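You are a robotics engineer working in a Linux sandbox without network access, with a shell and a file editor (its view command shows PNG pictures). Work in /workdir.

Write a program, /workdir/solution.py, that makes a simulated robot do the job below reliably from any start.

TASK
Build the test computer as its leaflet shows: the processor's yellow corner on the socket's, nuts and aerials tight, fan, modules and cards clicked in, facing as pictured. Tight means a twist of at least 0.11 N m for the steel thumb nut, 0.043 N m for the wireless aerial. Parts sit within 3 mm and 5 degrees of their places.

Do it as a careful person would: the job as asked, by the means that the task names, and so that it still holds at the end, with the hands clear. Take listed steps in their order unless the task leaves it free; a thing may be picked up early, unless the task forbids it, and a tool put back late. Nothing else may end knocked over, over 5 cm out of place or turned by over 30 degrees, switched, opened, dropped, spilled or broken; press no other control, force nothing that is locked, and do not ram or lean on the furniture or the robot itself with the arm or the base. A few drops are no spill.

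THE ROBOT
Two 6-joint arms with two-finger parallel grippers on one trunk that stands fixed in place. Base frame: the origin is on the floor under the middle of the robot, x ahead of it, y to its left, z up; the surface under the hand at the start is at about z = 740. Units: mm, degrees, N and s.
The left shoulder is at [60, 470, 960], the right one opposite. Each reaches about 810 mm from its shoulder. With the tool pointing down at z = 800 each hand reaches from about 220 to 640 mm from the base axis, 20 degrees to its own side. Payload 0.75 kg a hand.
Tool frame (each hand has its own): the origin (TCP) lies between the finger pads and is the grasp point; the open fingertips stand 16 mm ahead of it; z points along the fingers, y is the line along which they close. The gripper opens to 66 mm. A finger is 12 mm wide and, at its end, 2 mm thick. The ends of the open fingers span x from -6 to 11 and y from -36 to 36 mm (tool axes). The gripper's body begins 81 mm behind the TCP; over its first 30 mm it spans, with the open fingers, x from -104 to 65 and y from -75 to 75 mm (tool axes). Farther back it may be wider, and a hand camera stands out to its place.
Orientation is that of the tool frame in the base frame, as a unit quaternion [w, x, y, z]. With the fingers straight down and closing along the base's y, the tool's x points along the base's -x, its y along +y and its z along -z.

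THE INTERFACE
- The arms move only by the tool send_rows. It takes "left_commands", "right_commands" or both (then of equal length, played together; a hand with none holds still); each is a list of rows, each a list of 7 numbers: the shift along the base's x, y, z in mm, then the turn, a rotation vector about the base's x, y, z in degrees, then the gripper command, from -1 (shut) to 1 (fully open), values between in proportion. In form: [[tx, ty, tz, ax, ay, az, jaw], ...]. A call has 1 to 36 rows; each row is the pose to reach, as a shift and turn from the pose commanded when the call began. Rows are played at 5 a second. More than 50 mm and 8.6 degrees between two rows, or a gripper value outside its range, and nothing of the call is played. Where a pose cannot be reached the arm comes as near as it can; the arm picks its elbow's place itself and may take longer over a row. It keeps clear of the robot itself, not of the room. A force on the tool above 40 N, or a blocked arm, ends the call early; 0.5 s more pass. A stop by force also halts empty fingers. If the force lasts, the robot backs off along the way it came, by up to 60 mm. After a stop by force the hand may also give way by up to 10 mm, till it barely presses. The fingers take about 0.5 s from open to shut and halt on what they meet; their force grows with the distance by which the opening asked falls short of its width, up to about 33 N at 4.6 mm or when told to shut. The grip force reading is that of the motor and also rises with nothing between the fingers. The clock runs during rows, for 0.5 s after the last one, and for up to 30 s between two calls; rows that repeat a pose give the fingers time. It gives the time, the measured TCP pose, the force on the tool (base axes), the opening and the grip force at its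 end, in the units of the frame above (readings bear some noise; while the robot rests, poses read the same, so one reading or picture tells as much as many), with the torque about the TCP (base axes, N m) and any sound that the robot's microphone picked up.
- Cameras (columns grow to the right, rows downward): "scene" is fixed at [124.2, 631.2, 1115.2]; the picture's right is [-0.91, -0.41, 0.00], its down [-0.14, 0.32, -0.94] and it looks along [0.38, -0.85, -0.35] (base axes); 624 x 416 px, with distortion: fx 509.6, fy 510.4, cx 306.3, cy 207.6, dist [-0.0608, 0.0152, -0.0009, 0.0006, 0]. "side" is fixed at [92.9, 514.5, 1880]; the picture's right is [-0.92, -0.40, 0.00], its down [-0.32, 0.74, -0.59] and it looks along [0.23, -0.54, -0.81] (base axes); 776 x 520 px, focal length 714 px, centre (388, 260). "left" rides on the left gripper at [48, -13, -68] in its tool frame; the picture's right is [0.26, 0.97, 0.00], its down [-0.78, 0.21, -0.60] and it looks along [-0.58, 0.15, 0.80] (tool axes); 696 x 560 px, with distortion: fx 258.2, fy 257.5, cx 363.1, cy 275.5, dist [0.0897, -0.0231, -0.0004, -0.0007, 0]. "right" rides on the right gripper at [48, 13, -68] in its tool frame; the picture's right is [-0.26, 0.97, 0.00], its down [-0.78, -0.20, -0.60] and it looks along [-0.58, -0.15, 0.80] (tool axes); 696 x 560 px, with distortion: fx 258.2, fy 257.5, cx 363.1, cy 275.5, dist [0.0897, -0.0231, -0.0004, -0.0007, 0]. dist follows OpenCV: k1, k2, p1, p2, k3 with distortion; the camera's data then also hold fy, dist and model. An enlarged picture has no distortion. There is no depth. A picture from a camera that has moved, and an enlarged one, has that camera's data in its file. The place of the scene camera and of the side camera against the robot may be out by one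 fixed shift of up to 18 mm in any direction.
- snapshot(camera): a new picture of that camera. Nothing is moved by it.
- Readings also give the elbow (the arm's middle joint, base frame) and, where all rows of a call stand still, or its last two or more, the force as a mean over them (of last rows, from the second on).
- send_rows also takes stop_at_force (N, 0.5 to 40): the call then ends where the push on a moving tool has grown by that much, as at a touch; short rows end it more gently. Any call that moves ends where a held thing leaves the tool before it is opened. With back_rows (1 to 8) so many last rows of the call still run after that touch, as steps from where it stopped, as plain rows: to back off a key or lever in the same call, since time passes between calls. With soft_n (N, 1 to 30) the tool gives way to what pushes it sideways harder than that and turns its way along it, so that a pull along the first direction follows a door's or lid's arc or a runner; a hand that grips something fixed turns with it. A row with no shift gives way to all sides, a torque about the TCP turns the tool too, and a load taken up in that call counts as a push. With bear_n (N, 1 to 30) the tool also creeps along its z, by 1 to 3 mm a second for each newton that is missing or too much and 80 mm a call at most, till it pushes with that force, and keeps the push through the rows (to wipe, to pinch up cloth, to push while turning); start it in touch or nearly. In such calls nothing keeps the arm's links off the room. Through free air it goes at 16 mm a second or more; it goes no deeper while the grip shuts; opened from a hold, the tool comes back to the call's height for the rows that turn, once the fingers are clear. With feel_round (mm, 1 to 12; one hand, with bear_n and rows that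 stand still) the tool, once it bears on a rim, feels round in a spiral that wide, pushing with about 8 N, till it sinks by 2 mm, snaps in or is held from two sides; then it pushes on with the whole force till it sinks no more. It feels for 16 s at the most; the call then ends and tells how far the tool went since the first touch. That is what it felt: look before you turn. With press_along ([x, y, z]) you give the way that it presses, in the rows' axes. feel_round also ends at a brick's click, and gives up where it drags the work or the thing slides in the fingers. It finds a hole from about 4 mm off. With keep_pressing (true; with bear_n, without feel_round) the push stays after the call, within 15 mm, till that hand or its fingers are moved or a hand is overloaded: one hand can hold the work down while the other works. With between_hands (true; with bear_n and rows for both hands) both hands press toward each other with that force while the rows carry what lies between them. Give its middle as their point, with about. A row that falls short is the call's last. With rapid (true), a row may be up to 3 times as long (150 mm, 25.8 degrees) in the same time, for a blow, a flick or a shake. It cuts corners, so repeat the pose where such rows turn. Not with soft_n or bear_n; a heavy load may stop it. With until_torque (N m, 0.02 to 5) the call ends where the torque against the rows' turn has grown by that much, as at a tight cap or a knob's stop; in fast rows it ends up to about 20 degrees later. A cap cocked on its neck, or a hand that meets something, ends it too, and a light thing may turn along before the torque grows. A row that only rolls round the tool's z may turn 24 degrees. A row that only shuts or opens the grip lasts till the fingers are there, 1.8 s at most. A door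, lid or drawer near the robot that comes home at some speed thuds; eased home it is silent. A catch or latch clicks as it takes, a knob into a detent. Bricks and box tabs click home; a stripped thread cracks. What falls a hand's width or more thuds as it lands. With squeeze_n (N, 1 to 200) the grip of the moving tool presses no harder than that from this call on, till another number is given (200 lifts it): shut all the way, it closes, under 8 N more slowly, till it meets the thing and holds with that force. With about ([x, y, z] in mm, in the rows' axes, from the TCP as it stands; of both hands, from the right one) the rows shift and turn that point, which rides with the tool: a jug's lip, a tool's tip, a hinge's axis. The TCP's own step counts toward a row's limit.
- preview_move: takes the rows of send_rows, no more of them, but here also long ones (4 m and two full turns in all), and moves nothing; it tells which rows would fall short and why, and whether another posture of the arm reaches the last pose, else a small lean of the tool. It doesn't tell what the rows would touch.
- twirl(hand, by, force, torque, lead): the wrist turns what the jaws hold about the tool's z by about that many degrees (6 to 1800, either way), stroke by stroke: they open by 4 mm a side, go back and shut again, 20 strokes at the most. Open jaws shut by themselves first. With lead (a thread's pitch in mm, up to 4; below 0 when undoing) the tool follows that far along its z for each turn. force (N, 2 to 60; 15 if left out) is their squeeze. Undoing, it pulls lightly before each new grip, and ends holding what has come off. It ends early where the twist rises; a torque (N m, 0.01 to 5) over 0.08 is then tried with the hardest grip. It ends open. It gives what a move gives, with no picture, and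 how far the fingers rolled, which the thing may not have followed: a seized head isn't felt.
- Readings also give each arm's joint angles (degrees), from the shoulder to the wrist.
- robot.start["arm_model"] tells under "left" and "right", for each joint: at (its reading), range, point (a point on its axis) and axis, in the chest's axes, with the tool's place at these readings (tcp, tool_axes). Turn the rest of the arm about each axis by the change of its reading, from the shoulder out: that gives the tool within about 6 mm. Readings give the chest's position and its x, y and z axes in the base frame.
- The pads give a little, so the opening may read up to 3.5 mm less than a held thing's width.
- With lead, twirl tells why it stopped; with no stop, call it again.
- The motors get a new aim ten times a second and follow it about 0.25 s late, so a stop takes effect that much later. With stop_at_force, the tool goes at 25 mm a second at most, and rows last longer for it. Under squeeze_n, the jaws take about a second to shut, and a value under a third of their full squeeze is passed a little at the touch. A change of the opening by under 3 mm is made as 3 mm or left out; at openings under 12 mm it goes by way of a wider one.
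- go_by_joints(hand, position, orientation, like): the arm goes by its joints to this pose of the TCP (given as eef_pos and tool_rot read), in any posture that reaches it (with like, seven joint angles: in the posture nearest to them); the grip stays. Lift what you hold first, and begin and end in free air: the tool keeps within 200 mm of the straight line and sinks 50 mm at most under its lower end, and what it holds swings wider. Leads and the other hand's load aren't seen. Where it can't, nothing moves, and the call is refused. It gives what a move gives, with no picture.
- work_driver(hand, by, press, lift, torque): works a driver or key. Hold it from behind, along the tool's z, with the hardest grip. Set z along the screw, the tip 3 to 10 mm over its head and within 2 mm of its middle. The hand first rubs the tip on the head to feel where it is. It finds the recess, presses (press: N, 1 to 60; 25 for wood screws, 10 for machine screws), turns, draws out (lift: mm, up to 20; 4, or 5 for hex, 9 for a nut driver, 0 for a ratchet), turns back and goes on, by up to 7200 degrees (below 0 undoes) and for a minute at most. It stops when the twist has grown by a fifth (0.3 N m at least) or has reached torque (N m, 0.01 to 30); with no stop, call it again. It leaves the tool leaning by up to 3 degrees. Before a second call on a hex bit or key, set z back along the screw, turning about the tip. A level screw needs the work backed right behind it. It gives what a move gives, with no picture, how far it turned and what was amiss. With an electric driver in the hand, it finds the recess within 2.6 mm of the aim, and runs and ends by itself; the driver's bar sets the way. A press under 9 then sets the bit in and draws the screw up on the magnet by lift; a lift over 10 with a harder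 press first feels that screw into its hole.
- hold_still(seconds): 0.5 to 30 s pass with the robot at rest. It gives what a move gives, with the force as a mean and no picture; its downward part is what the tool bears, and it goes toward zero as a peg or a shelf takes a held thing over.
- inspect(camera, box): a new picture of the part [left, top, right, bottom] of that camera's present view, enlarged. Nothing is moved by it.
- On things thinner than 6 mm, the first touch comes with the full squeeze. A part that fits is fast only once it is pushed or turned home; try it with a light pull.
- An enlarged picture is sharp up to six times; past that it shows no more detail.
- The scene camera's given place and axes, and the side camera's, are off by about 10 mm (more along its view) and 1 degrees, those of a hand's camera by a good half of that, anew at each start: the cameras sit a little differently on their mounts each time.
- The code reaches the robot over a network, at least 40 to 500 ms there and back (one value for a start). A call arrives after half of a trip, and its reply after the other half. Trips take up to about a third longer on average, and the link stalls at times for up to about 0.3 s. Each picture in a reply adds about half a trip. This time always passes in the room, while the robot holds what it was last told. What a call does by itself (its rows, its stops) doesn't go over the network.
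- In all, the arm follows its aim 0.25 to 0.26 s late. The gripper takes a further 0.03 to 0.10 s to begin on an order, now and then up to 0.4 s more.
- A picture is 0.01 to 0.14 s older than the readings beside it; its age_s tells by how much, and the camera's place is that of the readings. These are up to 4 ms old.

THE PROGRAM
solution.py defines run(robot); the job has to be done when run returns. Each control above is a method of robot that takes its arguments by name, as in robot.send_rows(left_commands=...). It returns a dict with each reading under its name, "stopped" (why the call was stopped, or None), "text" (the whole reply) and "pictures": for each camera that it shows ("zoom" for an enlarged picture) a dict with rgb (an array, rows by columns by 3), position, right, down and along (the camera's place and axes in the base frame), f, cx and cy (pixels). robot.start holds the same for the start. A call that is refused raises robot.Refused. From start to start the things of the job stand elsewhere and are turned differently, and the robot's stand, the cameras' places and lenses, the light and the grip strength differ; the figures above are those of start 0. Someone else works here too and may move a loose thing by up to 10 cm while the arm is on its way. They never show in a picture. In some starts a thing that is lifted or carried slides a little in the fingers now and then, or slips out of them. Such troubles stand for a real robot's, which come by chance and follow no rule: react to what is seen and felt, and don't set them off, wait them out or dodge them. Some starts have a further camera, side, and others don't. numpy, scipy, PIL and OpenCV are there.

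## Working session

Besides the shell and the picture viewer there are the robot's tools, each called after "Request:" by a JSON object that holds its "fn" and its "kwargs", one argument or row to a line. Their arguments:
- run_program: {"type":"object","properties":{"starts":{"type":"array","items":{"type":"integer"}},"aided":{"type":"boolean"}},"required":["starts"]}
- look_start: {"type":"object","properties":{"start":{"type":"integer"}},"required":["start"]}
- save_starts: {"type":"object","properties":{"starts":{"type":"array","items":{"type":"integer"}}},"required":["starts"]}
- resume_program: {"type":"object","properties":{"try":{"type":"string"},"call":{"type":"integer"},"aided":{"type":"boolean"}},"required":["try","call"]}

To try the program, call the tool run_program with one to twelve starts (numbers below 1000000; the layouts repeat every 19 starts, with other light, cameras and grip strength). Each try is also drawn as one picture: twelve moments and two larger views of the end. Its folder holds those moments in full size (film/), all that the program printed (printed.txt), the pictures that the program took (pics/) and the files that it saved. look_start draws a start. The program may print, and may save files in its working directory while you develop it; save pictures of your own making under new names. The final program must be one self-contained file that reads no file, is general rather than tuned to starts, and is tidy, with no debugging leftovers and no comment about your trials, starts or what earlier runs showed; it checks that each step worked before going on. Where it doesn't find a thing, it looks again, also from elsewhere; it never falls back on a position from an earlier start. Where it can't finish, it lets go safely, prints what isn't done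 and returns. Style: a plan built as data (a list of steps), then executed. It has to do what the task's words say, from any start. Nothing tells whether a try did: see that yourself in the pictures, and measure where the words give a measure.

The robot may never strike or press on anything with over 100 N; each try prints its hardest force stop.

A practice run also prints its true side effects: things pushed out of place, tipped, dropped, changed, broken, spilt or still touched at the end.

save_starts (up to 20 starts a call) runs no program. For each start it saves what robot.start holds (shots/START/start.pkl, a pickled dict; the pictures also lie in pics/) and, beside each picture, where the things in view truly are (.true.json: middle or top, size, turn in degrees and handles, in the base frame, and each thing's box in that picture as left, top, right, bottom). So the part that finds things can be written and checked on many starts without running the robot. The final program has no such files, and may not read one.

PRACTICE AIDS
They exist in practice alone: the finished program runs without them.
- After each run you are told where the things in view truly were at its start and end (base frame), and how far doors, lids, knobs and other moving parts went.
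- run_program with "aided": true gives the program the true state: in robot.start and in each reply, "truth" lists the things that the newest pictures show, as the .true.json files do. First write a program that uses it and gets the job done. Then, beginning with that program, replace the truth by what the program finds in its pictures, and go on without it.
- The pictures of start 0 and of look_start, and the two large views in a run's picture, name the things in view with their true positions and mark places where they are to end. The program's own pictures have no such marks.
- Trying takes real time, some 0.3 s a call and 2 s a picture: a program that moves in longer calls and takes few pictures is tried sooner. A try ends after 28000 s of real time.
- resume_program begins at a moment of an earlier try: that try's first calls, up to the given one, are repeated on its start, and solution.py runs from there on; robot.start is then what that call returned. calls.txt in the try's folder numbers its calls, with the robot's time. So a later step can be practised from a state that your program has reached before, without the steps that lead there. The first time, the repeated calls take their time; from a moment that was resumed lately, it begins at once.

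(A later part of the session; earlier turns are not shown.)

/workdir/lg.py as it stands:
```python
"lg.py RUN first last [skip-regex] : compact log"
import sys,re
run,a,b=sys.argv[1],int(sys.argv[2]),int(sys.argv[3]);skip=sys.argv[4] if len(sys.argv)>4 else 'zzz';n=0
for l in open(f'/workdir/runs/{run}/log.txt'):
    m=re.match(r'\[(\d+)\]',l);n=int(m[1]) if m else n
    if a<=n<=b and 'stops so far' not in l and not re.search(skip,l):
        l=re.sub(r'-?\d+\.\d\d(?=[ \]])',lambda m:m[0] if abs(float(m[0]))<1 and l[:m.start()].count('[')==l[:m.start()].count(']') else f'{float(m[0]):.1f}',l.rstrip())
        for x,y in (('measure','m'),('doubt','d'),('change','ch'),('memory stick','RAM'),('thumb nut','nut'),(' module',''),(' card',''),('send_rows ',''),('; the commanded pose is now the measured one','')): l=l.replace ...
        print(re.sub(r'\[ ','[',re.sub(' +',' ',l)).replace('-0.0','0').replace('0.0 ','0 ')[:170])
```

```bash
cd /workdir; ./py lg.py 047_start33 715 790 'shut|take|plan'; echo ...; ./py lg.py 047_start33 870 925 'shut|take|plan'
```

```text
[715] land 4 calls [0.5 0 0.3 0 -0. 0.1]
[720] m fan sup 0.88 gap 51.1 ch [-0.1 0 -0.1 -0.1 0 0.6] d [0.4]
[720] set_in left tilt 39.900000000000006
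[726] seat heat sink 0.57 [0.1 -0.8 -0.9 -2.2 -0. 0.1]
[730] m fan sup 0.83 gap 51.1 ch [0.2 0 -0.2 0.1 0.1 -0.1] d [0.1 0.1]
[733] land 3 calls [-0.4 0.4 -0.7 -0.1 0 0.2]
[734] press 3 0N [0.1 -0.4 3.3]
[735] press 3 0N [-0.3 -0.3 1.4]
[736] press 4 4N [0. -0.3 0.9]
[737] press 4 8N [-0.1 0.4 0.2]
[738] press 4 12N [-0.1 1.5 -0.5]
[739] press 4 16N [-0.1 2. -1. ]
[740] press 4 20N [-0.1 3.1 -1.2]
[741] >> stopped in row 4 (left hand): the force on the tool passed its limit at 43 N (the readings are from after the stop); the commanded pose is now the md one
[742] stopped the left arm was stopped in row 4 (left hand): the force on the tool passed its limit at 43 N (the readings are from after the stop); the commanded pose is 
!! fan clicked onto the heat sink: the left arm was stopped in row 4 (left hand): the force on the tool passed its limit at 43 N (the readings are from after the stop); t
[750] m fan sup 0.79 gap 51.1 ch [1.3 -0.5 -0.4 -0.7 7.1 -2.2 ] d [0.1 0.1]
[754] m fan sup 0.78 gap 51.1 ch [0 0.1 0 0 0 0.0] d [0.1 0.1]
[760] land 4 calls [-0.3 0.5 0.1 0.1 -0.1 -0.1]
[766] m fan sup 0.73 gap 51.1 ch [1.2 -0.2 -1.8 -0.5 0.3 -0.1] d [0.1]
[766] set_in right tilt 50.5
[773] seat heat sink 0.49 [-0.1 -0.3 -0.1 0.6 0.2 -0.2]
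[777] m fan sup 0.73 gap 51.1 ch [-0.7 -0.3 0.9 0.3 0.1 0.1 ] d [0.1 0.1]
[788] land 11 calls [-0.6 -0.6 0.5 -0.3 -0.1 0.2]
[789] press 3 0N [0.3 0.1 2.4]
[790] press 4 4N [0.2 0.1 1. ]
...
[871] m RAM sup 0.59 gap 5.9 ch [0.2 0.1 -0.1 0.1 -0.1 0.2] d [0.2 0.2]
[875] m RAM sup 0.60 gap 5.9 ch [-0.1 0.2 -0.5 -0.5 -0.2 -1.1] d [0.2 0.2]
[882] land 7 calls [0.6 -0.2 1.5 -0.1 0 -0.1]
[883] press 3 0N [0.7 -0.2 6.4]
[884] press 3 2N [0.6 -0.2 5.2]
[885] press 3 0N [0.7 -0.3 5.4]
[886] press 3 2N [0.9 -0.4 4.7]
[887] press 4 4N [0.4 -0.2 4. ]
[888] press 4 8N [-0.1 0.4 2.8]
[889] press 4 12N [-0.9 0.7 0.4]
[890] press 4 16N [-2. 1. -2.]
[891] press 4 20N [-4.5 0.9 -4.6]
[892] press 4 12N [-1.2 0.3 -0.9]
[896] m RAM sup 0.53 gap 5.9 ch [6.7 0.1 -0.8 -0.2 4.1 0.3] d [0.2 0.1]
[900] m RAM sup 0.54 gap 5.9 ch [0.4 -0.1 0.1 0.8 0.3 1.2 ] d [0.2 0.2]
[904] m RAM sup 0.58 gap 5.9 ch [-2.7 0.1 -0.7 -1.0 -0.5 -1.2] d [0.2 0.2]
[907] land 3 calls [-0.4 -0.2 1.5 0 -0.1 -0.1]
[908] press 3 0N [-0. -0.2 6.3]
[909] press 3 2N [0.1 -0.5 4.8]
[910] press 4 4N [-0.1 -0.2 4. ]
[911] press 4 8N [-0.1 0.4 3.2]
[912] press 4 12N [-0.4 0.9 2.7]
[913] press 4 16N [-1.6 0.8 0.9]
[914] press 4 20N [-3.5 1.2 -1.1]
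[915] >> stopped in row 4 (left hand): the force on the tool passed its limit at 45 N (the readings are from after the stop); the commanded pose is now the md one
[916] stopped the left arm was stopped in row 4 (left hand): the force on the tool passed its limit at 45 N (the readings are from after the stop); the commanded pose is 
!! left RAM clicked in: the left arm was stopped in row 4 (left hand): the force on the tool passed its limit at 45 N (the readings are from after the stop); the commande
[922] board slid [-1.6 1.0 0.3 -0. -0. 1.4]
```

```bash
cd /workdir && cat > tt.py <<'E'
import sys,re,glob
for run in sys.argv[1:]:
  for f in sorted(glob.glob(f'runs/{run}*/log.txt')):
    cur=None;out=[]
    for l in open(f):
        if 'STEP' in l: st=l.split()[2];cur=None
        m=re.search(r'stroke (\w+) spare (\d+) len (\d+) tilt ([\d.]+)',l)
        if m: cur=[f'{st}:{m[1][0]} {m[3]}deg t{float(m[4]):.0f} '];out.append(cur)
        elif cur is not None:
            if re.search(r'\]   shut',l): cur.append('.')
            m=re.search(r'>> send_rows.*stopped in row (\d+).*(torque|force)',l)
            if m: cur[-1]=f'[{m[1]}{"F"*(m[2]=="force")}]'
            if 'crack' in l: cur.append('CRACK')
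    print(f[5:-8],' | '.join(''.join(c) for c in out))
E
./py tt.py 045_start2[17] 046 047
```

```text
045_start21 2:l 288deg t0 ........[14][3] | 3:l 108deg t30 .......................[3][5] | 11:r 288deg t0 ...[17][3] | 12:r 288deg t10 ...[15][3]
045_start27 2:l 138deg t20 ................[14][3] | 3:l 60deg t40 ...............................................[9][3] | 11:r 144deg t20 ........[3][3] | 12:r 288deg t10 ...[20][4]
046_start26 2:r 288deg t0 ........[14][3] | 3:r 96deg t36 ........................[2][3] | 11:r 288deg t0 ...[15][2] | 12:r 288deg t10 ...[19][3]
046_start29 2:l 288deg t0 ........[15][3] | 3:l 84deg t30 ............................[3][4] | 11:r 126deg t30 ........[20][3] | 12:r 288deg t10 ...[17][3]
046_start30 2:r 174deg t10 ..............[15][3] | 3:r 84deg t40 ............................[8].[6][5] | 11:r 288deg t0 ...[14][3] | 12:r 288deg t10 ...[17][3]
046_start38 2:r 288deg t10 ........[12][5] | 3:r 144deg t20 ...............[23][2] | 11:r 288deg t10 ...[18][3] | 12:r 288deg t10 ...[14][5]
047_start31 2:l 288deg t0 ........[7][3] | 3:l 90deg t30 ........................[10][2] | 11:r 126deg t30 .........[2][4] | 12:r 288deg t10 ...[15][4]
047_start32 2:r 120deg t20 ...................[16][3] | 3:r 42deg t40 ........................................................[3][3] | 11:r 168deg t10 ......[22][2] | 12:r 288deg t10 ....[6][5]
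047_start33 2:r 174deg t10 .............[3][3] | 3:r 84deg t40 ..........................[6][4] | 11:r 288deg t0 ...[14][3] | 12:r 288deg t10 ...[16][3]
047_start35 2:l 288deg t0 ........[17][4] | 3:l 96deg t30 ........................[4][6][7][3] | 11:r 114deg t20 ..........[3][2] | 12:r 288deg t10 ...[18][4]
047_start36 2:l 288deg t0 ........[14][8][3] | 3:l 108deg t30 .....................[8][5] | 11:r 288deg t10 ...[16][2] | 12:r 288deg t10 ...[20][3]
047_start37 2:l 288deg t10 ........[10][5] | 3:l 288deg t0 .......[21][3] | 11:r 126deg t20 .........[3][3] | 12:r 288deg t10 ...[14][3]
```

```bash
cd /workdir && cat src/c_view.py src/h_sight.py; sed -n 60,80p src/g_hand.py; awk 'length>120{print FILENAME": "FNR": "length}' src/*.py | wc -l; python3 -c "import pyflakes" ; python3 -c "import black"; python3 --version
```

```text
from b_shape import *


# ---------------------------------------------------------------- pictures and fitting

def sample(image, pixels):
    pixels = np.asarray(pixels, np.float32)
    flat = pixels.reshape(-1, 2)
    padded = np.resize(flat, (len(flat) // 256 + 1, 256, 2))
    values = cv2.remap(image, padded, None, cv2.INTER_LINEAR, borderMode=cv2.BORDER_REPLICATE)
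    return values.reshape(-1, *image.shape[2:])[:len(flat)].reshape(*pixels.shape[:-1], *image.shape[2:])


def stroke_scores(strokes, pixels, tangents):
    """What View.strokes holds at some pixels, for edges that run along the tangents."""
    way = np.round(np.arctan2(tangents[..., 1], tangents[..., 0]) * 8 / np.pi).astype(int) % 8
    columns, rows = np.moveaxis(np.clip(pixels + 0.5, 0, np.array(strokes.shape[:0:-1]) - 1).astype(int), -1, 0)
    return strokes[way, rows, columns]


class View:
    """A picture with its lens, the pose of its camera and the pixels that the fingers leave free."""

    def __init__(self, picture, camera):
        self.camera = camera
        self.rgb = picture["rgb"]
        self.focal = np.array([picture["f"], picture.get("fy", picture["f"])], float)
        self.centre = np.array([picture["cx"], picture["cy"]], float)
        self.lens = np.array(picture.get("dist", np.zeros(5)), float)
        self.size = np.array(self.rgb.shape[1::-1])
        self.free = np.ones(self.rgb.shape[:2], np.float32)
        self.smooth = cv2.GaussianBlur(self.rgb.astype(np.float32), (0, 0), 0.7)
        self.mat, self.materials, self.close, self.doubt = None, None, None, 0.05

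    def pixels(self, local):
        """Pixels of points that are given in the camera's frame."""
        depth = np.maximum(local[..., 2], 1e-3)
        x, y = local[..., 0] / depth, local[..., 1] / depth
        if self.lens.any():
            k1, k2, p1, p2, k3 = self.lens
            r = np.minimum(x * x + y * y, 3.2)
            grow = 1 + r * (k1 + r * (k2 + r * k3))
            x, y = (x * grow + 2 * p1 * x * y + p2 * (r + 2 * x * x), y * grow + p1 * (r + 2 * y * y) + 2 * p2 * x * y)
        return np.clip(np.stack([x, y], -1) * self.focal + self.centre, -1e4, 1e4)

    def project(self, points):
        return self.pixels(carry(inverse(self.camera), points))

    def rays(self, pixels):
        """Directions, in the world, in which pixels look."""
        flat = (np.asarray(pixels, float).reshape(-1, 2) - self.centre) / self.focal
        guess = flat.copy()
        for _ in range(12 if self.lens.any() else 0):
            guess += 0.9 * (flat - (self.pixels(np.c_[guess, np.ones(len(guess))]) - self.centre) / self.focal)
        return unit(np.c_[guess, np.ones(len(guess))]) @ self.camera[:3, :3].T

    def on_level(self, pixels, level):
        rays = self.rays(pixels)
        return self.camera[:3, 3] + rays * ((level - self.camera[2, 3]) / np.minimum(rays[:, 2], -1e-3))[:, None]

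    def shows(self, pixels, border=3):
        inside = ((pixels >= border) & (pixels < self.size - 1 - border)).all(-1)
        return inside & (sample(self.free, pixels) > 0.9) if inside.any() else inside

    def sharpest(self, point):
        """The enlarged picture that goes with this one, if it shows a point; else this one."""
        if self.close is None:
            return self
        return self.close if (np.abs(self.close.project(point) / self.close.size - 0.5) < 0.4).all() else self

    def strokes(self, reach):
        """For each of eight directions, how much of an edge runs that way within reach of each pixel."""
        shade = np.log(self.smooth + 12)
        right, down = cv2.Sobel(shade, -1, 1, 0, scale=1 / 8), cv2.Sobel(shade, -1, 0, 1, scale=1 / 8)
        rr, rd, dd = (right * right).mean(2), (right * down).mean(2), (down * down).mean(2)
        maps = []
        for angle in np.arange(8) * np.pi / 8:
            along = np.abs(rr * np.cos(angle) ** 2 + rd * np.sin(2 * angle) + dd * np.sin(angle) ** 2)
            rise = np.maximum(np.sqrt(np.abs(rr + dd - along)) - 1.5 * np.sqrt(along) - 0.005, 0).astype(np.float32)
            wide = cv2.dilate(rise / (rise + 0.03) * self.free, np.ones((2 * reach + 1, 2 * reach + 1)))
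            maps.append(cv2.GaussianBlur(wide, (0, 0), 0.7 * reach))
        return np.stack(maps)

    def slopes(self, frame, points):
        """Pixels of a frame's points, and how they move as the frame is nudged."""
        to_camera = inverse(self.camera)
        lever = points @ frame[:3, :3].T
        local = carry(to_camera, lever + frame[:3, 3])
        pixels = self.pixels(local)
        by_shift = np.stack([self.pixels(local + 0.01 * axis) - pixels for axis in to_camera[:3, :3].T], -1) / 0.01
        return pixels, np.concatenate([by_shift, np.radians(np.cross(lever[:, None], by_shift))], -1)


class Edges:
    """The steps in brightness or colour that lie across a shape's edges in one view."""

    def __init__(self, view, shape, frame, reach, others=()):
        eye = view.camera[:3, 3]
        points, along, rim = shape.outline(carry(inverse(frame), eye))
        world = carry(frame, points)
        pixels = view.project(world)
        tangent = view.project(world + 0.1 * along @ frame[:3, :3].T) - pixels
        scale = view.focal[0] / norm(world - eye, axis=1)
        keep = view.shows(pixels) & (norm(tangent, axis=1) > 0.025 * scale)
        for solids, place in others:
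            if keep.any():
                back = inverse(place)
                keep[keep] = ~hides(solids, carry(back, eye), carry(back, world[keep]))
        self.view, self.points, self.rim, self.pixels = view, points[keep], rim[keep], pixels[keep]
        self.count = keep.sum()
        if not self.count:
            return
        self.scale = np.median(scale[keep])
        tangent = unit(tangent[keep])
        self.normals = tangent[:, ::-1] * [1, -1]
        self.rarity = self._rarity(tangent)
        self.weights = self._uncrowded(tangent) * self.rarity
        span = np.ceil(np.clip(reach * self.scale, 2, 60)) + 2
        steps = np.arange(-span, span + 0.1, 0.5)
        line = self.pixels[:, None] + steps[:, None] * self.normals[:, None]
        wide = np.clip(0.3 * shape.spacing * self.scale, 0.7, 2.5)
        profile = sum(sample(view.smooth, line + side * wide * tangent[:, None]) for side in (-1, 0, 1)) / 3
        rise = np.sqrt(((profile[:, 3:] - profile[:, :-3]) ** 2).mean(2))
        before, here, after = rise[:, :-2], rise[:, 1:-1], rise[:, 2:]
        peak = (here > before) & (here >= after) & view.shows(line[:, 2:-3], 1)
        self.places = steps[2:-3] + 0.25 + 0.25 * (before - after) / np.minimum(before + after - 2 * here, -1e-6)
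        contrast = np.maximum(here - 1.2, 0) / (2.5 + 0.03 * profile[:, 2:-3].mean(2))
        self.strength = peak * contrast / (1 + contrast)

    def _rarity(self, tangent):
        """More weight for edges that run a way that few others do, such as the ends of a long thing."""
        squares = (tangent @ tangent[::1 + self.count // 80].T) ** 2
        rarity = ((squares ** 4).mean(1) + 0.01) ** -0.65
        return rarity / rarity.mean()

    def _uncrowded(self, tangent):
        """Less weight for edges that run too close beside each other to be told apart."""
        weights = np.ones(self.count)
        one, other = cKDTree(self.pixels).query_pairs(6, output_type="ndarray").T
        across = np.abs(((self.pixels[one] - self.pixels[other]) * self.normals[one]).sum(1))
        close = (across > 0.6) & (across < 3) & (np.abs((tangent[one] * tangent[other]).sum(1)) > 0.97)
        weights[one[close]] = weights[other[close]] = 0.25
        return weights

    def match(self, frame, spread):
        """For each edge point: the way to its likeliest step, that step's worth, and the point's slopes."""
        pixels, slopes = self.view.slopes(frame, self.points)
        way = self.places - ((pixels - self.pixels) * self.normals).sum(1, keepdims=True)
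        worth = self.strength * np.exp(-0.5 * (way / max(spread * self.scale, 0.9)) ** 2)
        best = np.arange(self.count), worth.argmax(1)
        return way[best], worth[best], (slopes * self.normals[..., None]).sum(1)
from g_hand import *


# ---------------------------------------------------------------- finding the fingers and the mainboard

def eye_in_tool(pictures, nominal, gap):
    """The pose of a hand's camera in its tool frame, from where its pictures show the fingers."""
    views, fingers = [View(picture, nominal) for picture in pictures], Fingers(gap)
    steps = np.arange(-16.5, 17, 1.5)
    shifts = np.stack(np.meshgrid(steps, steps, steps), -1).reshape(-1, 3)
    points, along = fingers.points[::2], fingers.along[::2]
    strokes = np.mean([view.strokes(4) for view in views], 0)
    pixels = views[0].project(points + shifts[:, None])
    scores = stroke_scores(strokes, pixels, views[0].project(points + along) - views[0].project(points))
    seen = ((pixels > 0) & (pixels < views[0].size)).all(-1)
    fits = [fit(fingers, pose(shifts[index]), views, (1.2, 0.7, 0.4, 0.2, 0.15), (np.eye(4), trust(7, 0.5)))
            for index in np.argsort(-(scores * seen).sum(1) / (seen.sum(1) + 10))[:3]]
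    frame, support = max(fits, key=lambda found: found[1])
    return inverse(frame) @ nominal, support


def green_patch(view, level):
    """Middle and turn of the largest green patch at about a level, or None."""
    corner = view.camera[:2, 3] - 500
    x, y = np.meshgrid(corner[0] + np.arange(0, 1000, 4), corner[1] + np.arange(0, 1000, 4))
    pixels = view.project(np.stack([x, y, np.full_like(x, level)], -1))
    red, green, blue = sample(view.smooth, pixels).transpose(2, 0, 1)
    mask = (green > 1.08 * red + 3) & (green > 1.04 * blue + 2) & view.shows(pixels)
    mask = cv2.morphologyEx(mask.astype(np.uint8), cv2.MORPH_CLOSE, np.ones((7, 7)))
    outlines = cv2.findContours(cv2.morphologyEx(mask, cv2.MORPH_OPEN, np.ones((5, 5))), cv2.RETR_EXTERNAL,
                                cv2.CHAIN_APPROX_SIMPLE)[0]
    largest = max(outlines, key=cv2.contourArea, default=None)
    if largest is None or cv2.contourArea(largest) < 500:
        return None
    (u, v), _, angle = cv2.minAreaRect(largest)
    return corner + [4 * u, 4 * v], (angle + 45) % 90 - 45


def specks_in_sight(cameras):
    """How many specks lie near enough, and ahead of the fingers, for one or many poses of a hand's camera."""
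    rays = SPECKS - cameras[..., None, :3, 3]
    x, y, z = np.moveaxis(rays @ cameras[..., :3, :3], -1, 0)
    return ((np.abs(x) < 1.1 * z) & (np.abs(y + 0.35 * z) < 0.65 * z) & ((rays ** 2).sum(-1) < -520 * rays[..., 2])).sum(-1)


def specks_in(view, margin):
    """Where a view shows small bright marks on the level of the circuit board."""
    density = 2.5
    x, y = np.meshgrid(np.arange(-118 - margin, 118 + margin, 1 / density),
                       np.arange(-112 - margin, 142 + margin, 1 / density))
    plane = np.stack([x, y, np.full_like(x, PCB)], -1)
    pixels = view.project(plane).astype(np.float32)
    red = cv2.remap(view.smooth[..., 0], pixels, None, cv2.INTER_LINEAR)
    bump = cv2.GaussianBlur(red, (0, 0), 1.3) - cv2.GaussianBlur(red, (0, 0), 3.2)
    rows, columns = np.nonzero(((bump == cv2.dilate(bump, np.ones((9, 9)))) & (bump > 3.5))[8:-8, 8:-8])
    ray = plane[rows + 8, columns + 8] - view.camera[:3, 3]
    sharp = (ray ** 2).sum(1) < 2.2 * view.focal[0] * np.abs(ray[:, 2])
    sharp &= view.shows(pixels[rows + 8, columns + 8], 5)
    rows, columns = rows[sharp], columns[sharp]
    window = np.lib.stride_tricks.sliding_window_view(red, (17, 17))[rows, columns]
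    down, right = np.mgrid[-8:9, -8:9]
    radius = np.hypot(down, right)
    border = window[:, (radius > 6.5) & (radius < 8.3)]
    ground = np.median(border, 1)
    height = window[:, 8, 8] - ground
    alone = (np.percentile(np.abs(border - ground[:, None]), 88, axis=1) < 0.27 * height) & (height > 10)
    mass = np.maximum(window - (ground + 0.35 * height)[:, None, None], 0)[alone] * (radius < 6)
    shift = np.stack([(mass * right).sum((1, 2)), (mass * down).sum((1, 2)), np.zeros(len(mass))], 1)
    return plane[rows + 8, columns + 8][alone] + shift / mass.sum((1, 2))[:, None] / density


def settle_on_specks(view, pixels, frame, belief, gates):
    """Fits the board's frame to the specks that lie within each gate in turn."""
    for gate in gates:
        expected, slopes = view.slopes(frame, SPECKS)
        scale = view.focal[0] / norm(carry(frame, SPECKS) - view.camera[:3, 3], axis=1)
        gap, nearest = cKDTree(pixels).query(expected)
        pairs = np.nonzero(gap < np.maximum(gate * scale, 0.9))[0]
        miss = pixels[nearest[pairs]] - expected[pairs]
        weight = np.repeat(1 / (np.maximum(0.2, 0.2 * gate * scale[pairs]) ** 2 + 0.5 * (miss ** 2).sum(1)), 2)
        slopes = slopes[pairs].reshape(-1, 6)
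        information = belief + slopes.T @ (slopes * weight[:, None])
        pull = belief @ offset(frame, np.eye(4)) + slopes.T @ (weight * miss.ravel())
        frame = nudged(frame, np.linalg.solve(information, pull))
    return frame, len(pairs), information


def board_by_specks(views, shift, angle, tries):
    """Where the board seems to lie in some views from one place, the first the widest, if that is out by about so much.

    Gives its pose, how many specks agree with that, and its information matrix.
    """
    view, pixels = views[0], np.zeros((0, 2))
    for other in views[::-1]:
        more = view.project(specks_in(other, min(2.5 * shift + 3, 120)))
        pixels = np.vstack([pixels, more[cdist(more, pixels).min(1, initial=9) > 2]])
    eye, random, best = view.camera[:3, 3], np.random.default_rng(0), (None, 0, None)
    belief = np.linalg.inv(scatter_about(eye, shift, angle) + np.diag([9, 9, 0, 0, 0, 0.5]))
    rays = view.rays(pixels)
    for attempt in range(tries):
        wobble = random.normal(size=4) * min(1, attempt / 15)
        swing = turn(wobble[:3] * angle)
        tipped = rays @ swing.T
        lifted = eye + [0, 0, wobble[3] * min(shift, 12)]
        spots = (lifted + tipped * ((PCB - lifted[2]) / np.minimum(tipped[:, 2:], -0.05)))[:, :2]
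        votes = (SPECKS[:, None, :2] - spots).reshape(-1, 2)
        votes = votes[norm(votes, axis=1) < 3 * shift + 4 * angle + 2]
        if len(votes) < 6:
            continue
        slide = votes[cKDTree(votes).query_ball_point(votes, 1.8, return_length=True).argmax()]
        camera = pose(lifted + np.r_[slide, 0], swing @ view.camera[:3, :3])
        result = settle_on_specks(view, pixels, view.camera @ inverse(camera), belief, (2.5, 2.5, 2, 1.5, 1, 0.6, 0.4))
        best = max(best, result, key=lambda found: found[1])
        if best[1] >= max(9, min(0.6 * len(pixels), 22)):
            break
    return best

    def outline(self, eye):
        return self.points, self.along, np.ones(len(self.points), bool)


def mask_fingers(view, tool, gap, margin=0.7, depth=np.inf):
    """Marks the pixels that the fingers of a gripper cover, as far as they are nearer than a depth."""
    to_camera = inverse(view.camera) @ tool
    share = np.linspace(0, 1, 7)[:, None, None]
    for side in (-1, 1):
        cuts = np.array([[(x, side * (y + gap / 2), z + margin) for x in (left - margin, right + margin)
                          for y in (inner - margin, outer + margin)] for z, left, right, inner, outer in FINGER])
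        for one, other in zip(cuts, cuts[1:]):
            corners = one + share * (other - one)
            local = carry(to_camera, (corners + share[:, None] * (corners[:, [2, 3, 0, 1]] - corners)).reshape(-1, 3))
            local = local[(local[:, 2] > 3) & (norm(local, axis=1) < depth)]
            if len(local) > 2:
                cv2.fillConvexPoly(view.free, cv2.convexHull(view.pixels(local).astype(np.int32)), 0)
51
Python 3.13.15Traceback (most recent call last):
  File "<string>", line 1, in <module>
    import pyflakes
ModuleNotFoundError: No module named 'pyflakes'
Traceback (most recent call last):
  File "<string>", line 1, in <module>
    import black
ModuleNotFoundError: No module named 'black'
```

```bash
cd /workdir && ls && wc -l src/*.py && cat build.py && awk 'length>120' src/*.py | wc -l
```

```text
__pycache__
armfit.py
armlib.py
bak_src_1
bak_src_10
bak_src_2
bak_src_3
bak_src_4
bak_src_5
bak_src_6
bak_src_7
bak_src_8
bak_src_9
big.py
build.py
ck.py
closeload.py
col.py
col2.py
data
dev.py
e1.py
edit.py
exp.py
explib.py
fb2.py
fb3.py
fb4.py
fb5.py
fingfit.py
fingfit2.py
fitboard.py
fparts.py
ftray.py
hooks.py
ins.py
kin.py
lagfit.py
lg.py
m4.py
mapspecks.py
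mis.py
mparts.py
mv.py
offline.py
pics
py
remap.py
runs
sfm.py
sfm2.py
sh.py
shots
solution.py
src
start0
t.py
t1.py
t_.py
tclose.py
tfind.py
tm2.py
tmeasure.py
tn.py
tplan.py
truths.py
tsearch.py
tt.py
tw.py
vis.py
   115 src/a_geom.py
   168 src/b_shape.py
   151 src/c_view.py
    40 src/d_fit.py
    54 src/e_board.py
    62 src/f_parts.py
    77 src/g_hand.py
   116 src/h_sight.py
   250 src/i_search.py
   167 src/j_arm.py
   387 src/k_cell.py
   121 src/l_survey.py
   145 src/m_grips.py
   149 src/n_scene.py
   186 src/o_plan.py
   300 src/p_hold.py
   220 src/q_build.py
   154 src/r_run.py
  2862 total
import glob,re,sys
out=[]
for f in sorted(glob.glob('/workdir/src/[a-z]_*.py')):
    s=re.sub(r'^from [a-z]_\w+ import \*\n+','',open(f).read(),flags=re.M);out.append(s.strip('\n'))
code='\n\n\n'.join(out)+'\n'
if len(sys.argv)>1:
    code+='\n\nimport sys;sys.path[:0]=["/workdir"]\nexec(compile(%r,"hooks","exec"))\n'%open('/workdir/hooks.py').read()
    if sys.argv[1]!='-': code+=open(sys.argv[1]).read()
    code+='\nRESUME=%r\n'%(sys.argv[2] if len(sys.argv)>2 else None)
open('/workdir/solution.py','w').write(code);compile(code,'solution.py','exec')
51
```

```bash
cd /workdir && cat src/a_geom.py src/b_shape.py src/c_view.py
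```

```text
import contextlib
import copy
import itertools
import typing

import cv2
import numpy as np
from scipy.linalg import block_diag
from scipy.spatial import cKDTree
from scipy.spatial.distance import cdist
from scipy.spatial.transform import Rotation

norm = np.linalg.norm


# ---------------------------------------------------------------- geometry

def turn(vector):
    """Rotation matrix of a rotation vector in degrees."""
    return cv2.Rodrigues(np.radians(np.asarray(vector, float)))[0]


def turn_of(matrix):
    """Rotation vector in degrees of the rotation in a matrix or pose."""
    return np.degrees(cv2.Rodrigues(np.ascontiguousarray(matrix[:3, :3]))[0].ravel())


def rx(angle):
    return turn([angle, 0, 0])


def ry(angle):
    return turn([0, angle, 0])


def rz(angle):
    return turn([0, 0, angle])


def pose(place=(0, 0, 0), rotation=None):
    result = np.eye(4)
    result[:3, 3] = place
    if rotation is not None:
        result[:3, :3] = rotation
    return result


def inverse(frame):
    return pose(-frame[:3, :3].T @ frame[:3, 3], frame[:3, :3].T)


def carry(frame, points):
    """Points given in a frame, in that frame's parent."""
    return np.asarray(points, float) @ frame[:3, :3].T + frame[:3, 3]


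def shifted(frame, shift):
    return pose(frame[:3, 3] + shift, frame[:3, :3])


def nudged(frame, step):
    """The frame shifted by step[:3] and turned by step[3:] about its own origin, in its parent's axes."""
    return pose(frame[:3, 3] + step[:3], turn(step[3:]) @ frame[:3, :3])


def offset(start, end):
    """The step by which nudged() takes one frame to the other."""
    return np.r_[end[:3, 3] - start[:3, 3], turn_of(end[:3, :3] @ start[:3, :3].T)]


def about(place):
    """The matrix that makes of a small shift and turn about a place the same one about the origin."""
    matrix = np.eye(6)
    matrix[:3, 3:] = np.radians(np.cross(place, np.eye(3))).T
    return matrix


def apart(one, other):
    """Distance and angle between two frames."""
    step = offset(one, other)
    return norm(step[:3]), norm(step[3:])


def unit(vectors):
    vectors = np.asarray(vectors, float)
    return vectors / np.maximum(norm(vectors, axis=-1, keepdims=True), 1e-9)


def grid(*axes):
    return np.array(list(itertools.product(*axes)), float)


def square(matrix):
    """The rotation nearest to a matrix."""
    u, _, v = np.linalg.svd(matrix)
    return u @ v


def carry_balls(frames, balls):
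    """Balls given in one or many frames, in the world."""
    middles = balls[:, :3] @ np.swapaxes(frames[..., :3, :3], -1, -2) + frames[..., None, :3, 3]
    return np.concatenate([middles, np.broadcast_to(balls[:, 3:], (*middles.shape[:-1], 1))], -1)


def between(start, end, count):
    """Poses evenly along the straight way from one pose to another, the last included."""
    step = offset(start, end)
    return [nudged(start, step * share) for share in np.arange(1, count + 1) / count]


def facing(direction, roll=0):
    """Orientation of a tool that points in a direction, its camera toward the robot's back and then rolled."""
    tip = np.cross([0, 0, -1.0], direction)
    angle = np.degrees(np.arctan2(norm(tip), -direction[2]))
    return turn(unit(tip) * angle) @ rz(roll) @ ry(180)
from a_geom import *


# ---------------------------------------------------------------- shapes

def box(x, y, size_x, size_y, low, high, colour=None):
    return np.array([x, y, (low + high) / 2, size_x / 2, size_y / 2, (high - low) / 2, 0]), colour


def rod(x, y, diameter, low, high, colour=None, foot=None):
    """An upright rod; with foot, it is so much thicker at its lower end."""
    return np.array([x, y, (low + high) / 2, diameter / 2, diameter / 2, (high - low) / 2, (foot or diameter) / 2]), colour


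def patch(axis, level, corners, colour=None, side=1):
    """A flat mark on the face across an axis; the corners give the two other coordinates."""
    return np.insert(np.array(corners, float), axis, level, axis=1), side * np.eye(3)[axis], colour


def oblong(u, v, size_u, size_v):
    return [(u + a * size_u / 2, v + b * size_v / 2) for a, b in ((-1, -1), (1, -1), (1, 1), (-1, 1))]


def ring(u, v, diameter):
    angles = np.linspace(0, 2 * np.pi, int(np.clip(2.5 * diameter, 14, 48)), endpoint=False)
    return np.c_[u + diameter / 2 * np.cos(angles), v + diameter / 2 * np.sin(angles)]


def pick_some(count, total):
    return np.random.default_rng(0).permutation(total)[:count]


def depth_in(solids, points):
    """Signed distance of each point to the nearest of some solids (negative inside)."""
    if len(points) > 6000:
        return np.concatenate([depth_in(solids, points[first:first + 6000]) for first in range(0, len(points), 6000)])
    local = np.abs(points[:, None] - solids[:, :3])
    beyond = local - solids[:, 3:6]
    rods = solids[:, 6] > 0
    if rods.any():
        beyond[:, rods, 0] = np.hypot(local[:, rods, 0], local[:, rods, 1]) - solids[rods, 3]
        beyond[:, rods, 1] = -1e3
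    return (norm(np.maximum(beyond, 0), axis=2) + np.minimum(beyond.max(2), 0)).min(1)


def hides(solids, eye, points, margin=-0.25):
    """Which points the solids, grown by a margin, hide from the eye."""
    ray = eye - points
    ray = np.where(np.abs(ray) < 1e-6, 1e-6, ray)[:, None].astype(np.float32)
    start = (points[:, None] - solids[:, :3]).astype(np.float32)
    half = np.maximum(solids[:, 3:6] + margin, 0.01).astype(np.float32)
    middle, width = -start / ray, half / np.abs(ray)
    enter, leave = middle - width, middle + width
    rods = solids[:, 6] > 0
    if rods.any():
        flat, across = start[:, rods, :2], ray[..., :2]
        length = (across ** 2).sum(2)
        nearest = -(flat * across).sum(2) / length
        chord = half[rods, 0] ** 2 - ((flat + nearest[..., None] * across) ** 2).sum(2)
        chord = np.sign(chord) * np.sqrt(np.abs(chord) / length)
        enter[:, rods, 0], leave[:, rods, 0] = nearest - chord, nearest + chord
    return (np.maximum(enter.max(2), 0) < np.minimum(leave.min(2), 1)).any(1)


class Shape:
    """Boxes and upright rods with flat marks on them, sampled along their edges and over their faces."""

    def __init__(self, solids, marks=(), spacing=2.5, rounding=0.0):
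        self.solids = np.array([solid for solid, _ in solids])
        self.spacing, self.rounding = spacing, rounding
        self.low = (self.solids[:, :3] - self.solids[:, 3:6]).min(0)
        self.high = (self.solids[:, :3] + self.solids[:, 3:6]).max(0)
        self.middle, self.radius = (self.low + self.high) / 2, norm(self.high - self.low) / 2
        self.corners = np.array(list(itertools.product(*zip(self.low, self.high))))
        edges, faces, self.flanks = [], [], []
        for solid, colour in solids:
            (self._add_rod if solid[6] else self._add_box)(solid, colour, edges, faces)
        self.points = np.vstack([face[0] for face in faces])
        self.normals = np.vstack([np.broadcast_to(face[1], face[0].shape) for face in faces])
        self.colours = np.concatenate([[face[2] or ""] * len(face[0]) for face in faces]).astype("U8")
        for corners, normal, colour in marks:
            self._add_mark(corners, normal, colour, edges)
        outside = depth_in(self.solids, self.points + 0.3 * self.normals) > 0
        self.points, self.normals, self.colours = self.points[outside], self.normals[outside], self.colours[outside]
        self.edges = np.vstack(edges)
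        self.skin = np.vstack([self.points, self.edges[:, 0]])
        cells = np.unique((self.skin // 7).astype(int), axis=0, return_index=True)[1]
        self.balls = np.c_[self.skin[cells], np.full(len(cells), 4.5)]
        body = self.edges[depth_in(self.solids[[colour != "gold" for _, colour in solids]], self.edges[:, 0]) < 1, 0]
        middles = np.vstack([solid[:3] + side * np.diag(solid[3:6]) for solid, colour in solids for side in (-1, 1)
                             if colour != "gold"])
        self.feet = np.insert(np.vstack([body[pick_some(60, len(body))], middles]), 3, 0, axis=1)

    def _line(self, start, end, one, other):
        """Rows of point, direction and the normals of the two faces that meet there."""
        length = norm(end - start)
        count = max(1, round(length / self.spacing), min(4, int(length / 1.7)))
        points = start + np.outer((np.arange(count) + 0.5) / count, end - start)
        return np.stack(np.broadcast_arrays(points, unit(end - start), one, other), 1)

    def _spread(self, half):
        count = max(1, int(round(half / self.spacing)))
        return ((np.arange(count) + 0.5) / count * 2 - 1) * half

    def _add_box(self, solid, colour, edges, faces):
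        middle, half = solid[:3], solid[3:6]
        for axis in range(3):
            along, one, other = np.roll(np.eye(3), -axis, 0)
            for a, b in itertools.product((-1, 1), repeat=2):
                corner = middle + (a * one + b * other) * half
                edges.append(self._line(corner - along * half, corner + along * half, a * one, b * other))
            face = grid(self._spread(half @ one), self._spread(half @ other)) @ [one, other]
            faces += [(middle + side * along * half + face, side * along, colour) for side in (-1, 1)]

    def _add_rod(self, solid, colour, edges, faces):
        middle, up = solid[:3], np.array([0, 0, 1.0])
        out = np.insert(unit(ring(0, 0, 2 * solid[3])), 2, 0, axis=1)
        for side, radius in ((-1, solid[6]), (1, solid[3])):
            end = middle + side * up * solid[5]
            edges.append(np.stack(np.broadcast_arrays(end + out * radius, np.cross(up, out), out, side * up), 1))
            faces.append((end + out[::3] * radius * 0.7, side * up, colour))
        levels = self._spread(solid[5])
        radii = np.interp(levels, (-solid[5], solid[5]), solid[[6, 3]])
        faces += [(middle + level * up + out[::2] * radius, out[::2], colour) for level, radius in zip(levels, radii)]
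        self.flanks.append((np.stack(np.broadcast_arrays(middle + levels[:, None] * up, up, up, up), 1), radii))

    def _add_mark(self, corners, normal, colour, edges):
        edges += [self._line(a, b, normal, normal) for a, b in zip(corners, np.roll(corners, -1, 0))]
        inward = np.cross(normal, np.roll(corners, -1, 0) - corners)
        inward *= np.sign((corners.mean(0) - corners[0]) @ inward[0])
        on_face = np.abs((self.points - corners[0]) @ normal) < 0.8
        within = (((self.points[:, None] - corners) * unit(inward)).sum(2) > -1).all(1)
        keep = ~(on_face & within)
        inner = corners.mean(0) + np.concatenate([(corners - corners.mean(0))[::1 + len(corners) // 8] * share
                                                  for share in (0.3, 0.6)])
        self.points = np.vstack([self.points[keep], inner])
        self.normals = np.vstack([self.normals[keep], np.broadcast_to(normal, inner.shape)])
        self.colours = np.concatenate([self.colours[keep], [colour or ""] * len(inner)])

    def only_marks(self, colour):
        """This shape with no edges but those of its marks, and without its main colour."""
        marks = copy.copy(self)
        marks.colours = np.where(self.colours == colour, "", self.colours)
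        marks.edges, marks.flanks = self.edges[(self.edges[:, 2] * self.edges[:, 3]).sum(1) > 0.9], []
        return marks

    def outline(self, eye):
        """Points and directions of the edges that an eye sees, and which of them lie on the silhouette."""
        edges = [self.edges]
        for line, radii in self.flanks:
            toward = (eye - line[0, 0]) * [1, 1, 0]
            share = radii[0] / max(norm(toward), radii[0] + 1e-3)
            for side in (-1, 1):
                out = unit(toward) * share + side * np.cross([0, 0, 1], unit(toward)) * np.sqrt(1 - share ** 2)
                edges.append(np.stack(np.broadcast_arrays(line[:, 0] + np.outer(radii, out), line[:, 1],
                                                          unit(toward), -unit(toward)), 1))
        points, along, one, other = np.vstack(edges).transpose(1, 0, 2)
        ray = unit(eye - points)
        facing = np.stack([(one * ray).sum(1), (other * ray).sum(1)])
        rim = facing.min(0) < 0.02
        seen = facing.max(0) > 0.03
        seen[seen] = ~hides(self.solids, eye, points[seen])
        if self.rounding:
            out = unit(np.cross(along, ray))
            out *= np.sign((out * (one + other)).sum(1, keepdims=True))
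            corner = np.abs((one * other).sum(1, keepdims=True)) < 0.5
            points = points + corner * self.rounding * (np.where(rim[:, None], out, unit(one + other)) - one - other)
        return points[seen], along[seen], rim[seen]
from b_shape import *


# ---------------------------------------------------------------- pictures and fitting

def sample(image, pixels):
    pixels = np.asarray(pixels, np.float32)
    flat = pixels.reshape(-1, 2)
    padded = np.resize(flat, (len(flat) // 256 + 1, 256, 2))
    values = cv2.remap(image, padded, None, cv2.INTER_LINEAR, borderMode=cv2.BORDER_REPLICATE)
    return values.reshape(-1, *image.shape[2:])[:len(flat)].reshape(*pixels.shape[:-1], *image.shape[2:])


def stroke_scores(strokes, pixels, tangents):
    """What View.strokes holds at some pixels, for edges that run along the tangents."""
    way = np.round(np.arctan2(tangents[..., 1], tangents[..., 0]) * 8 / np.pi).astype(int) % 8
    columns, rows = np.moveaxis(np.clip(pixels + 0.5, 0, np.array(strokes.shape[:0:-1]) - 1).astype(int), -1, 0)
    return strokes[way, rows, columns]


class View:
    """A picture with its lens, the pose of its camera and the pixels that the fingers leave free."""

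    def __init__(self, picture, camera):
        self.camera = camera
        self.rgb = picture["rgb"]
        self.focal = np.array([picture["f"], picture.get("fy", picture["f"])], float)
        self.centre = np.array([picture["cx"], picture["cy"]], float)
        self.lens = np.array(picture.get("dist", np.zeros(5)), float)
        self.size = np.array(self.rgb.shape[1::-1])
        self.free = np.ones(self.rgb.shape[:2], np.float32)
        self.smooth = cv2.GaussianBlur(self.rgb.astype(np.float32), (0, 0), 0.7)
        self.mat, self.materials, self.close, self.doubt = None, None, None, 0.05

    def pixels(self, local):
        """Pixels of points that are given in the camera's frame."""
        depth = np.maximum(local[..., 2], 1e-3)
        x, y = local[..., 0] / depth, local[..., 1] / depth
        if self.lens.any():
            k1, k2, p1, p2, k3 = self.lens
            r = np.minimum(x * x + y * y, 3.2)
            grow = 1 + r * (k1 + r * (k2 + r * k3))
            x, y = (x * grow + 2 * p1 * x * y + p2 * (r + 2 * x * x), y * grow + p1 * (r + 2 * y * y) + 2 * p2 * x * y)
        return np.clip(np.stack([x, y], -1) * self.focal + self.centre, -1e4, 1e4)

    def project(self, points):
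        return self.pixels(carry(inverse(self.camera), points))

    def rays(self, pixels):
        """Directions, in the world, in which pixels look."""
        flat = (np.asarray(pixels, float).reshape(-1, 2) - self.centre) / self.focal
        guess = flat.copy()
        for _ in range(12 if self.lens.any() else 0):
            guess += 0.9 * (flat - (self.pixels(np.c_[guess, np.ones(len(guess))]) - self.centre) / self.focal)
        return unit(np.c_[guess, np.ones(len(guess))]) @ self.camera[:3, :3].T

    def on_level(self, pixels, level):
        rays = self.rays(pixels)
        return self.camera[:3, 3] + rays * ((level - self.camera[2, 3]) / np.minimum(rays[:, 2], -1e-3))[:, None]

    def shows(self, pixels, border=3):
        inside = ((pixels >= border) & (pixels < self.size - 1 - border)).all(-1)
        return inside & (sample(self.free, pixels) > 0.9) if inside.any() else inside

    def sharpest(self, point):
        """The enlarged picture that goes with this one, if it shows a point; else this one."""
        if self.close is None:
            return self
        return self.close if (np.abs(self.close.project(point) / self.close.size - 0.5) < 0.4).all() else self

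    def strokes(self, reach):
        """For each of eight directions, how much of an edge runs that way within reach of each pixel."""
        shade = np.log(self.smooth + 12)
        right, down = cv2.Sobel(shade, -1, 1, 0, scale=1 / 8), cv2.Sobel(shade, -1, 0, 1, scale=1 / 8)
        rr, rd, dd = (right * right).mean(2), (right * down).mean(2), (down * down).mean(2)
        maps = []
        for angle in np.arange(8) * np.pi / 8:
            along = np.abs(rr * np.cos(angle) ** 2 + rd * np.sin(2 * angle) + dd * np.sin(angle) ** 2)
            rise = np.maximum(np.sqrt(np.abs(rr + dd - along)) - 1.5 * np.sqrt(along) - 0.005, 0).astype(np.float32)
            wide = cv2.dilate(rise / (rise + 0.03) * self.free, np.ones((2 * reach + 1, 2 * reach + 1)))
            maps.append(cv2.GaussianBlur(wide, (0, 0), 0.7 * reach))
        return np.stack(maps)

    def slopes(self, frame, points):
        """Pixels of a frame's points, and how they move as the frame is nudged."""
        to_camera = inverse(self.camera)
        lever = points @ frame[:3, :3].T
        local = carry(to_camera, lever + frame[:3, 3])
        pixels = self.pixels(local)
        by_shift = np.stack([self.pixels(local + 0.01 * axis) - pixels for axis in to_camera[:3, :3].T], -1) / 0.01
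        return pixels, np.concatenate([by_shift, np.radians(np.cross(lever[:, None], by_shift))], -1)


class Edges:
    """The steps in brightness or colour that lie across a shape's edges in one view."""

    def __init__(self, view, shape, frame, reach, others=()):
        eye = view.camera[:3, 3]
        points, along, rim = shape.outline(carry(inverse(frame), eye))
        world = carry(frame, points)
        pixels = view.project(world)
        tangent = view.project(world + 0.1 * along @ frame[:3, :3].T) - pixels
        scale = view.focal[0] / norm(world - eye, axis=1)
        keep = view.shows(pixels) & (norm(tangent, axis=1) > 0.025 * scale)
        for solids, place in others:
            if keep.any():
                back = inverse(place)
                keep[keep] = ~hides(solids, carry(back, eye), carry(back, world[keep]))
        self.view, self.points, self.rim, self.pixels = view, points[keep], rim[keep], pixels[keep]
        self.count = keep.sum()
        if not self.count:
            return
        self.scale = np.median(scale[keep])
        tangent = unit(tangent[keep])
        self.normals = tangent[:, ::-1] * [1, -1]
        self.rarity = self._rarity(tangent)
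        self.weights = self._uncrowded(tangent) * self.rarity
        span = np.ceil(np.clip(reach * self.scale, 2, 60)) + 2
        steps = np.arange(-span, span + 0.1, 0.5)
        line = self.pixels[:, None] + steps[:, None] * self.normals[:, None]
        wide = np.clip(0.3 * shape.spacing * self.scale, 0.7, 2.5)
        profile = sum(sample(view.smooth, line + side * wide * tangent[:, None]) for side in (-1, 0, 1)) / 3
        rise = np.sqrt(((profile[:, 3:] - profile[:, :-3]) ** 2).mean(2))
        before, here, after = rise[:, :-2], rise[:, 1:-1], rise[:, 2:]
        peak = (here > before) & (here >= after) & view.shows(line[:, 2:-3], 1)
        self.places = steps[2:-3] + 0.25 + 0.25 * (before - after) / np.minimum(before + after - 2 * here, -1e-6)
        contrast = np.maximum(here - 1.2, 0) / (2.5 + 0.03 * profile[:, 2:-3].mean(2))
        self.strength = peak * contrast / (1 + contrast)

    def _rarity(self, tangent):
        """More weight for edges that run a way that few others do, such as the ends of a long thing."""
        squares = (tangent @ tangent[::1 + self.count // 80].T) ** 2
        rarity = ((squares ** 4).mean(1) + 0.01) ** -0.65
        return rarity / rarity.mean()

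    def _uncrowded(self, tangent):
        """Less weight for edges that run too close beside each other to be told apart."""
        weights = np.ones(self.count)
        one, other = cKDTree(self.pixels).query_pairs(6, output_type="ndarray").T
        across = np.abs(((self.pixels[one] - self.pixels[other]) * self.normals[one]).sum(1))
        close = (across > 0.6) & (across < 3) & (np.abs((tangent[one] * tangent[other]).sum(1)) > 0.97)
        weights[one[close]] = weights[other[close]] = 0.25
        return weights

    def match(self, frame, spread):
        """For each edge point: the way to its likeliest step, that step's worth, and the point's slopes."""
        pixels, slopes = self.view.slopes(frame, self.points)
        way = self.places - ((pixels - self.pixels) * self.normals).sum(1, keepdims=True)
        worth = self.strength * np.exp(-0.5 * (way / max(spread * self.scale, 0.9)) ** 2)
        best = np.arange(self.count), worth.argmax(1)
        return way[best], worth[best], (slopes * self.normals[..., None]).sum(1)
```

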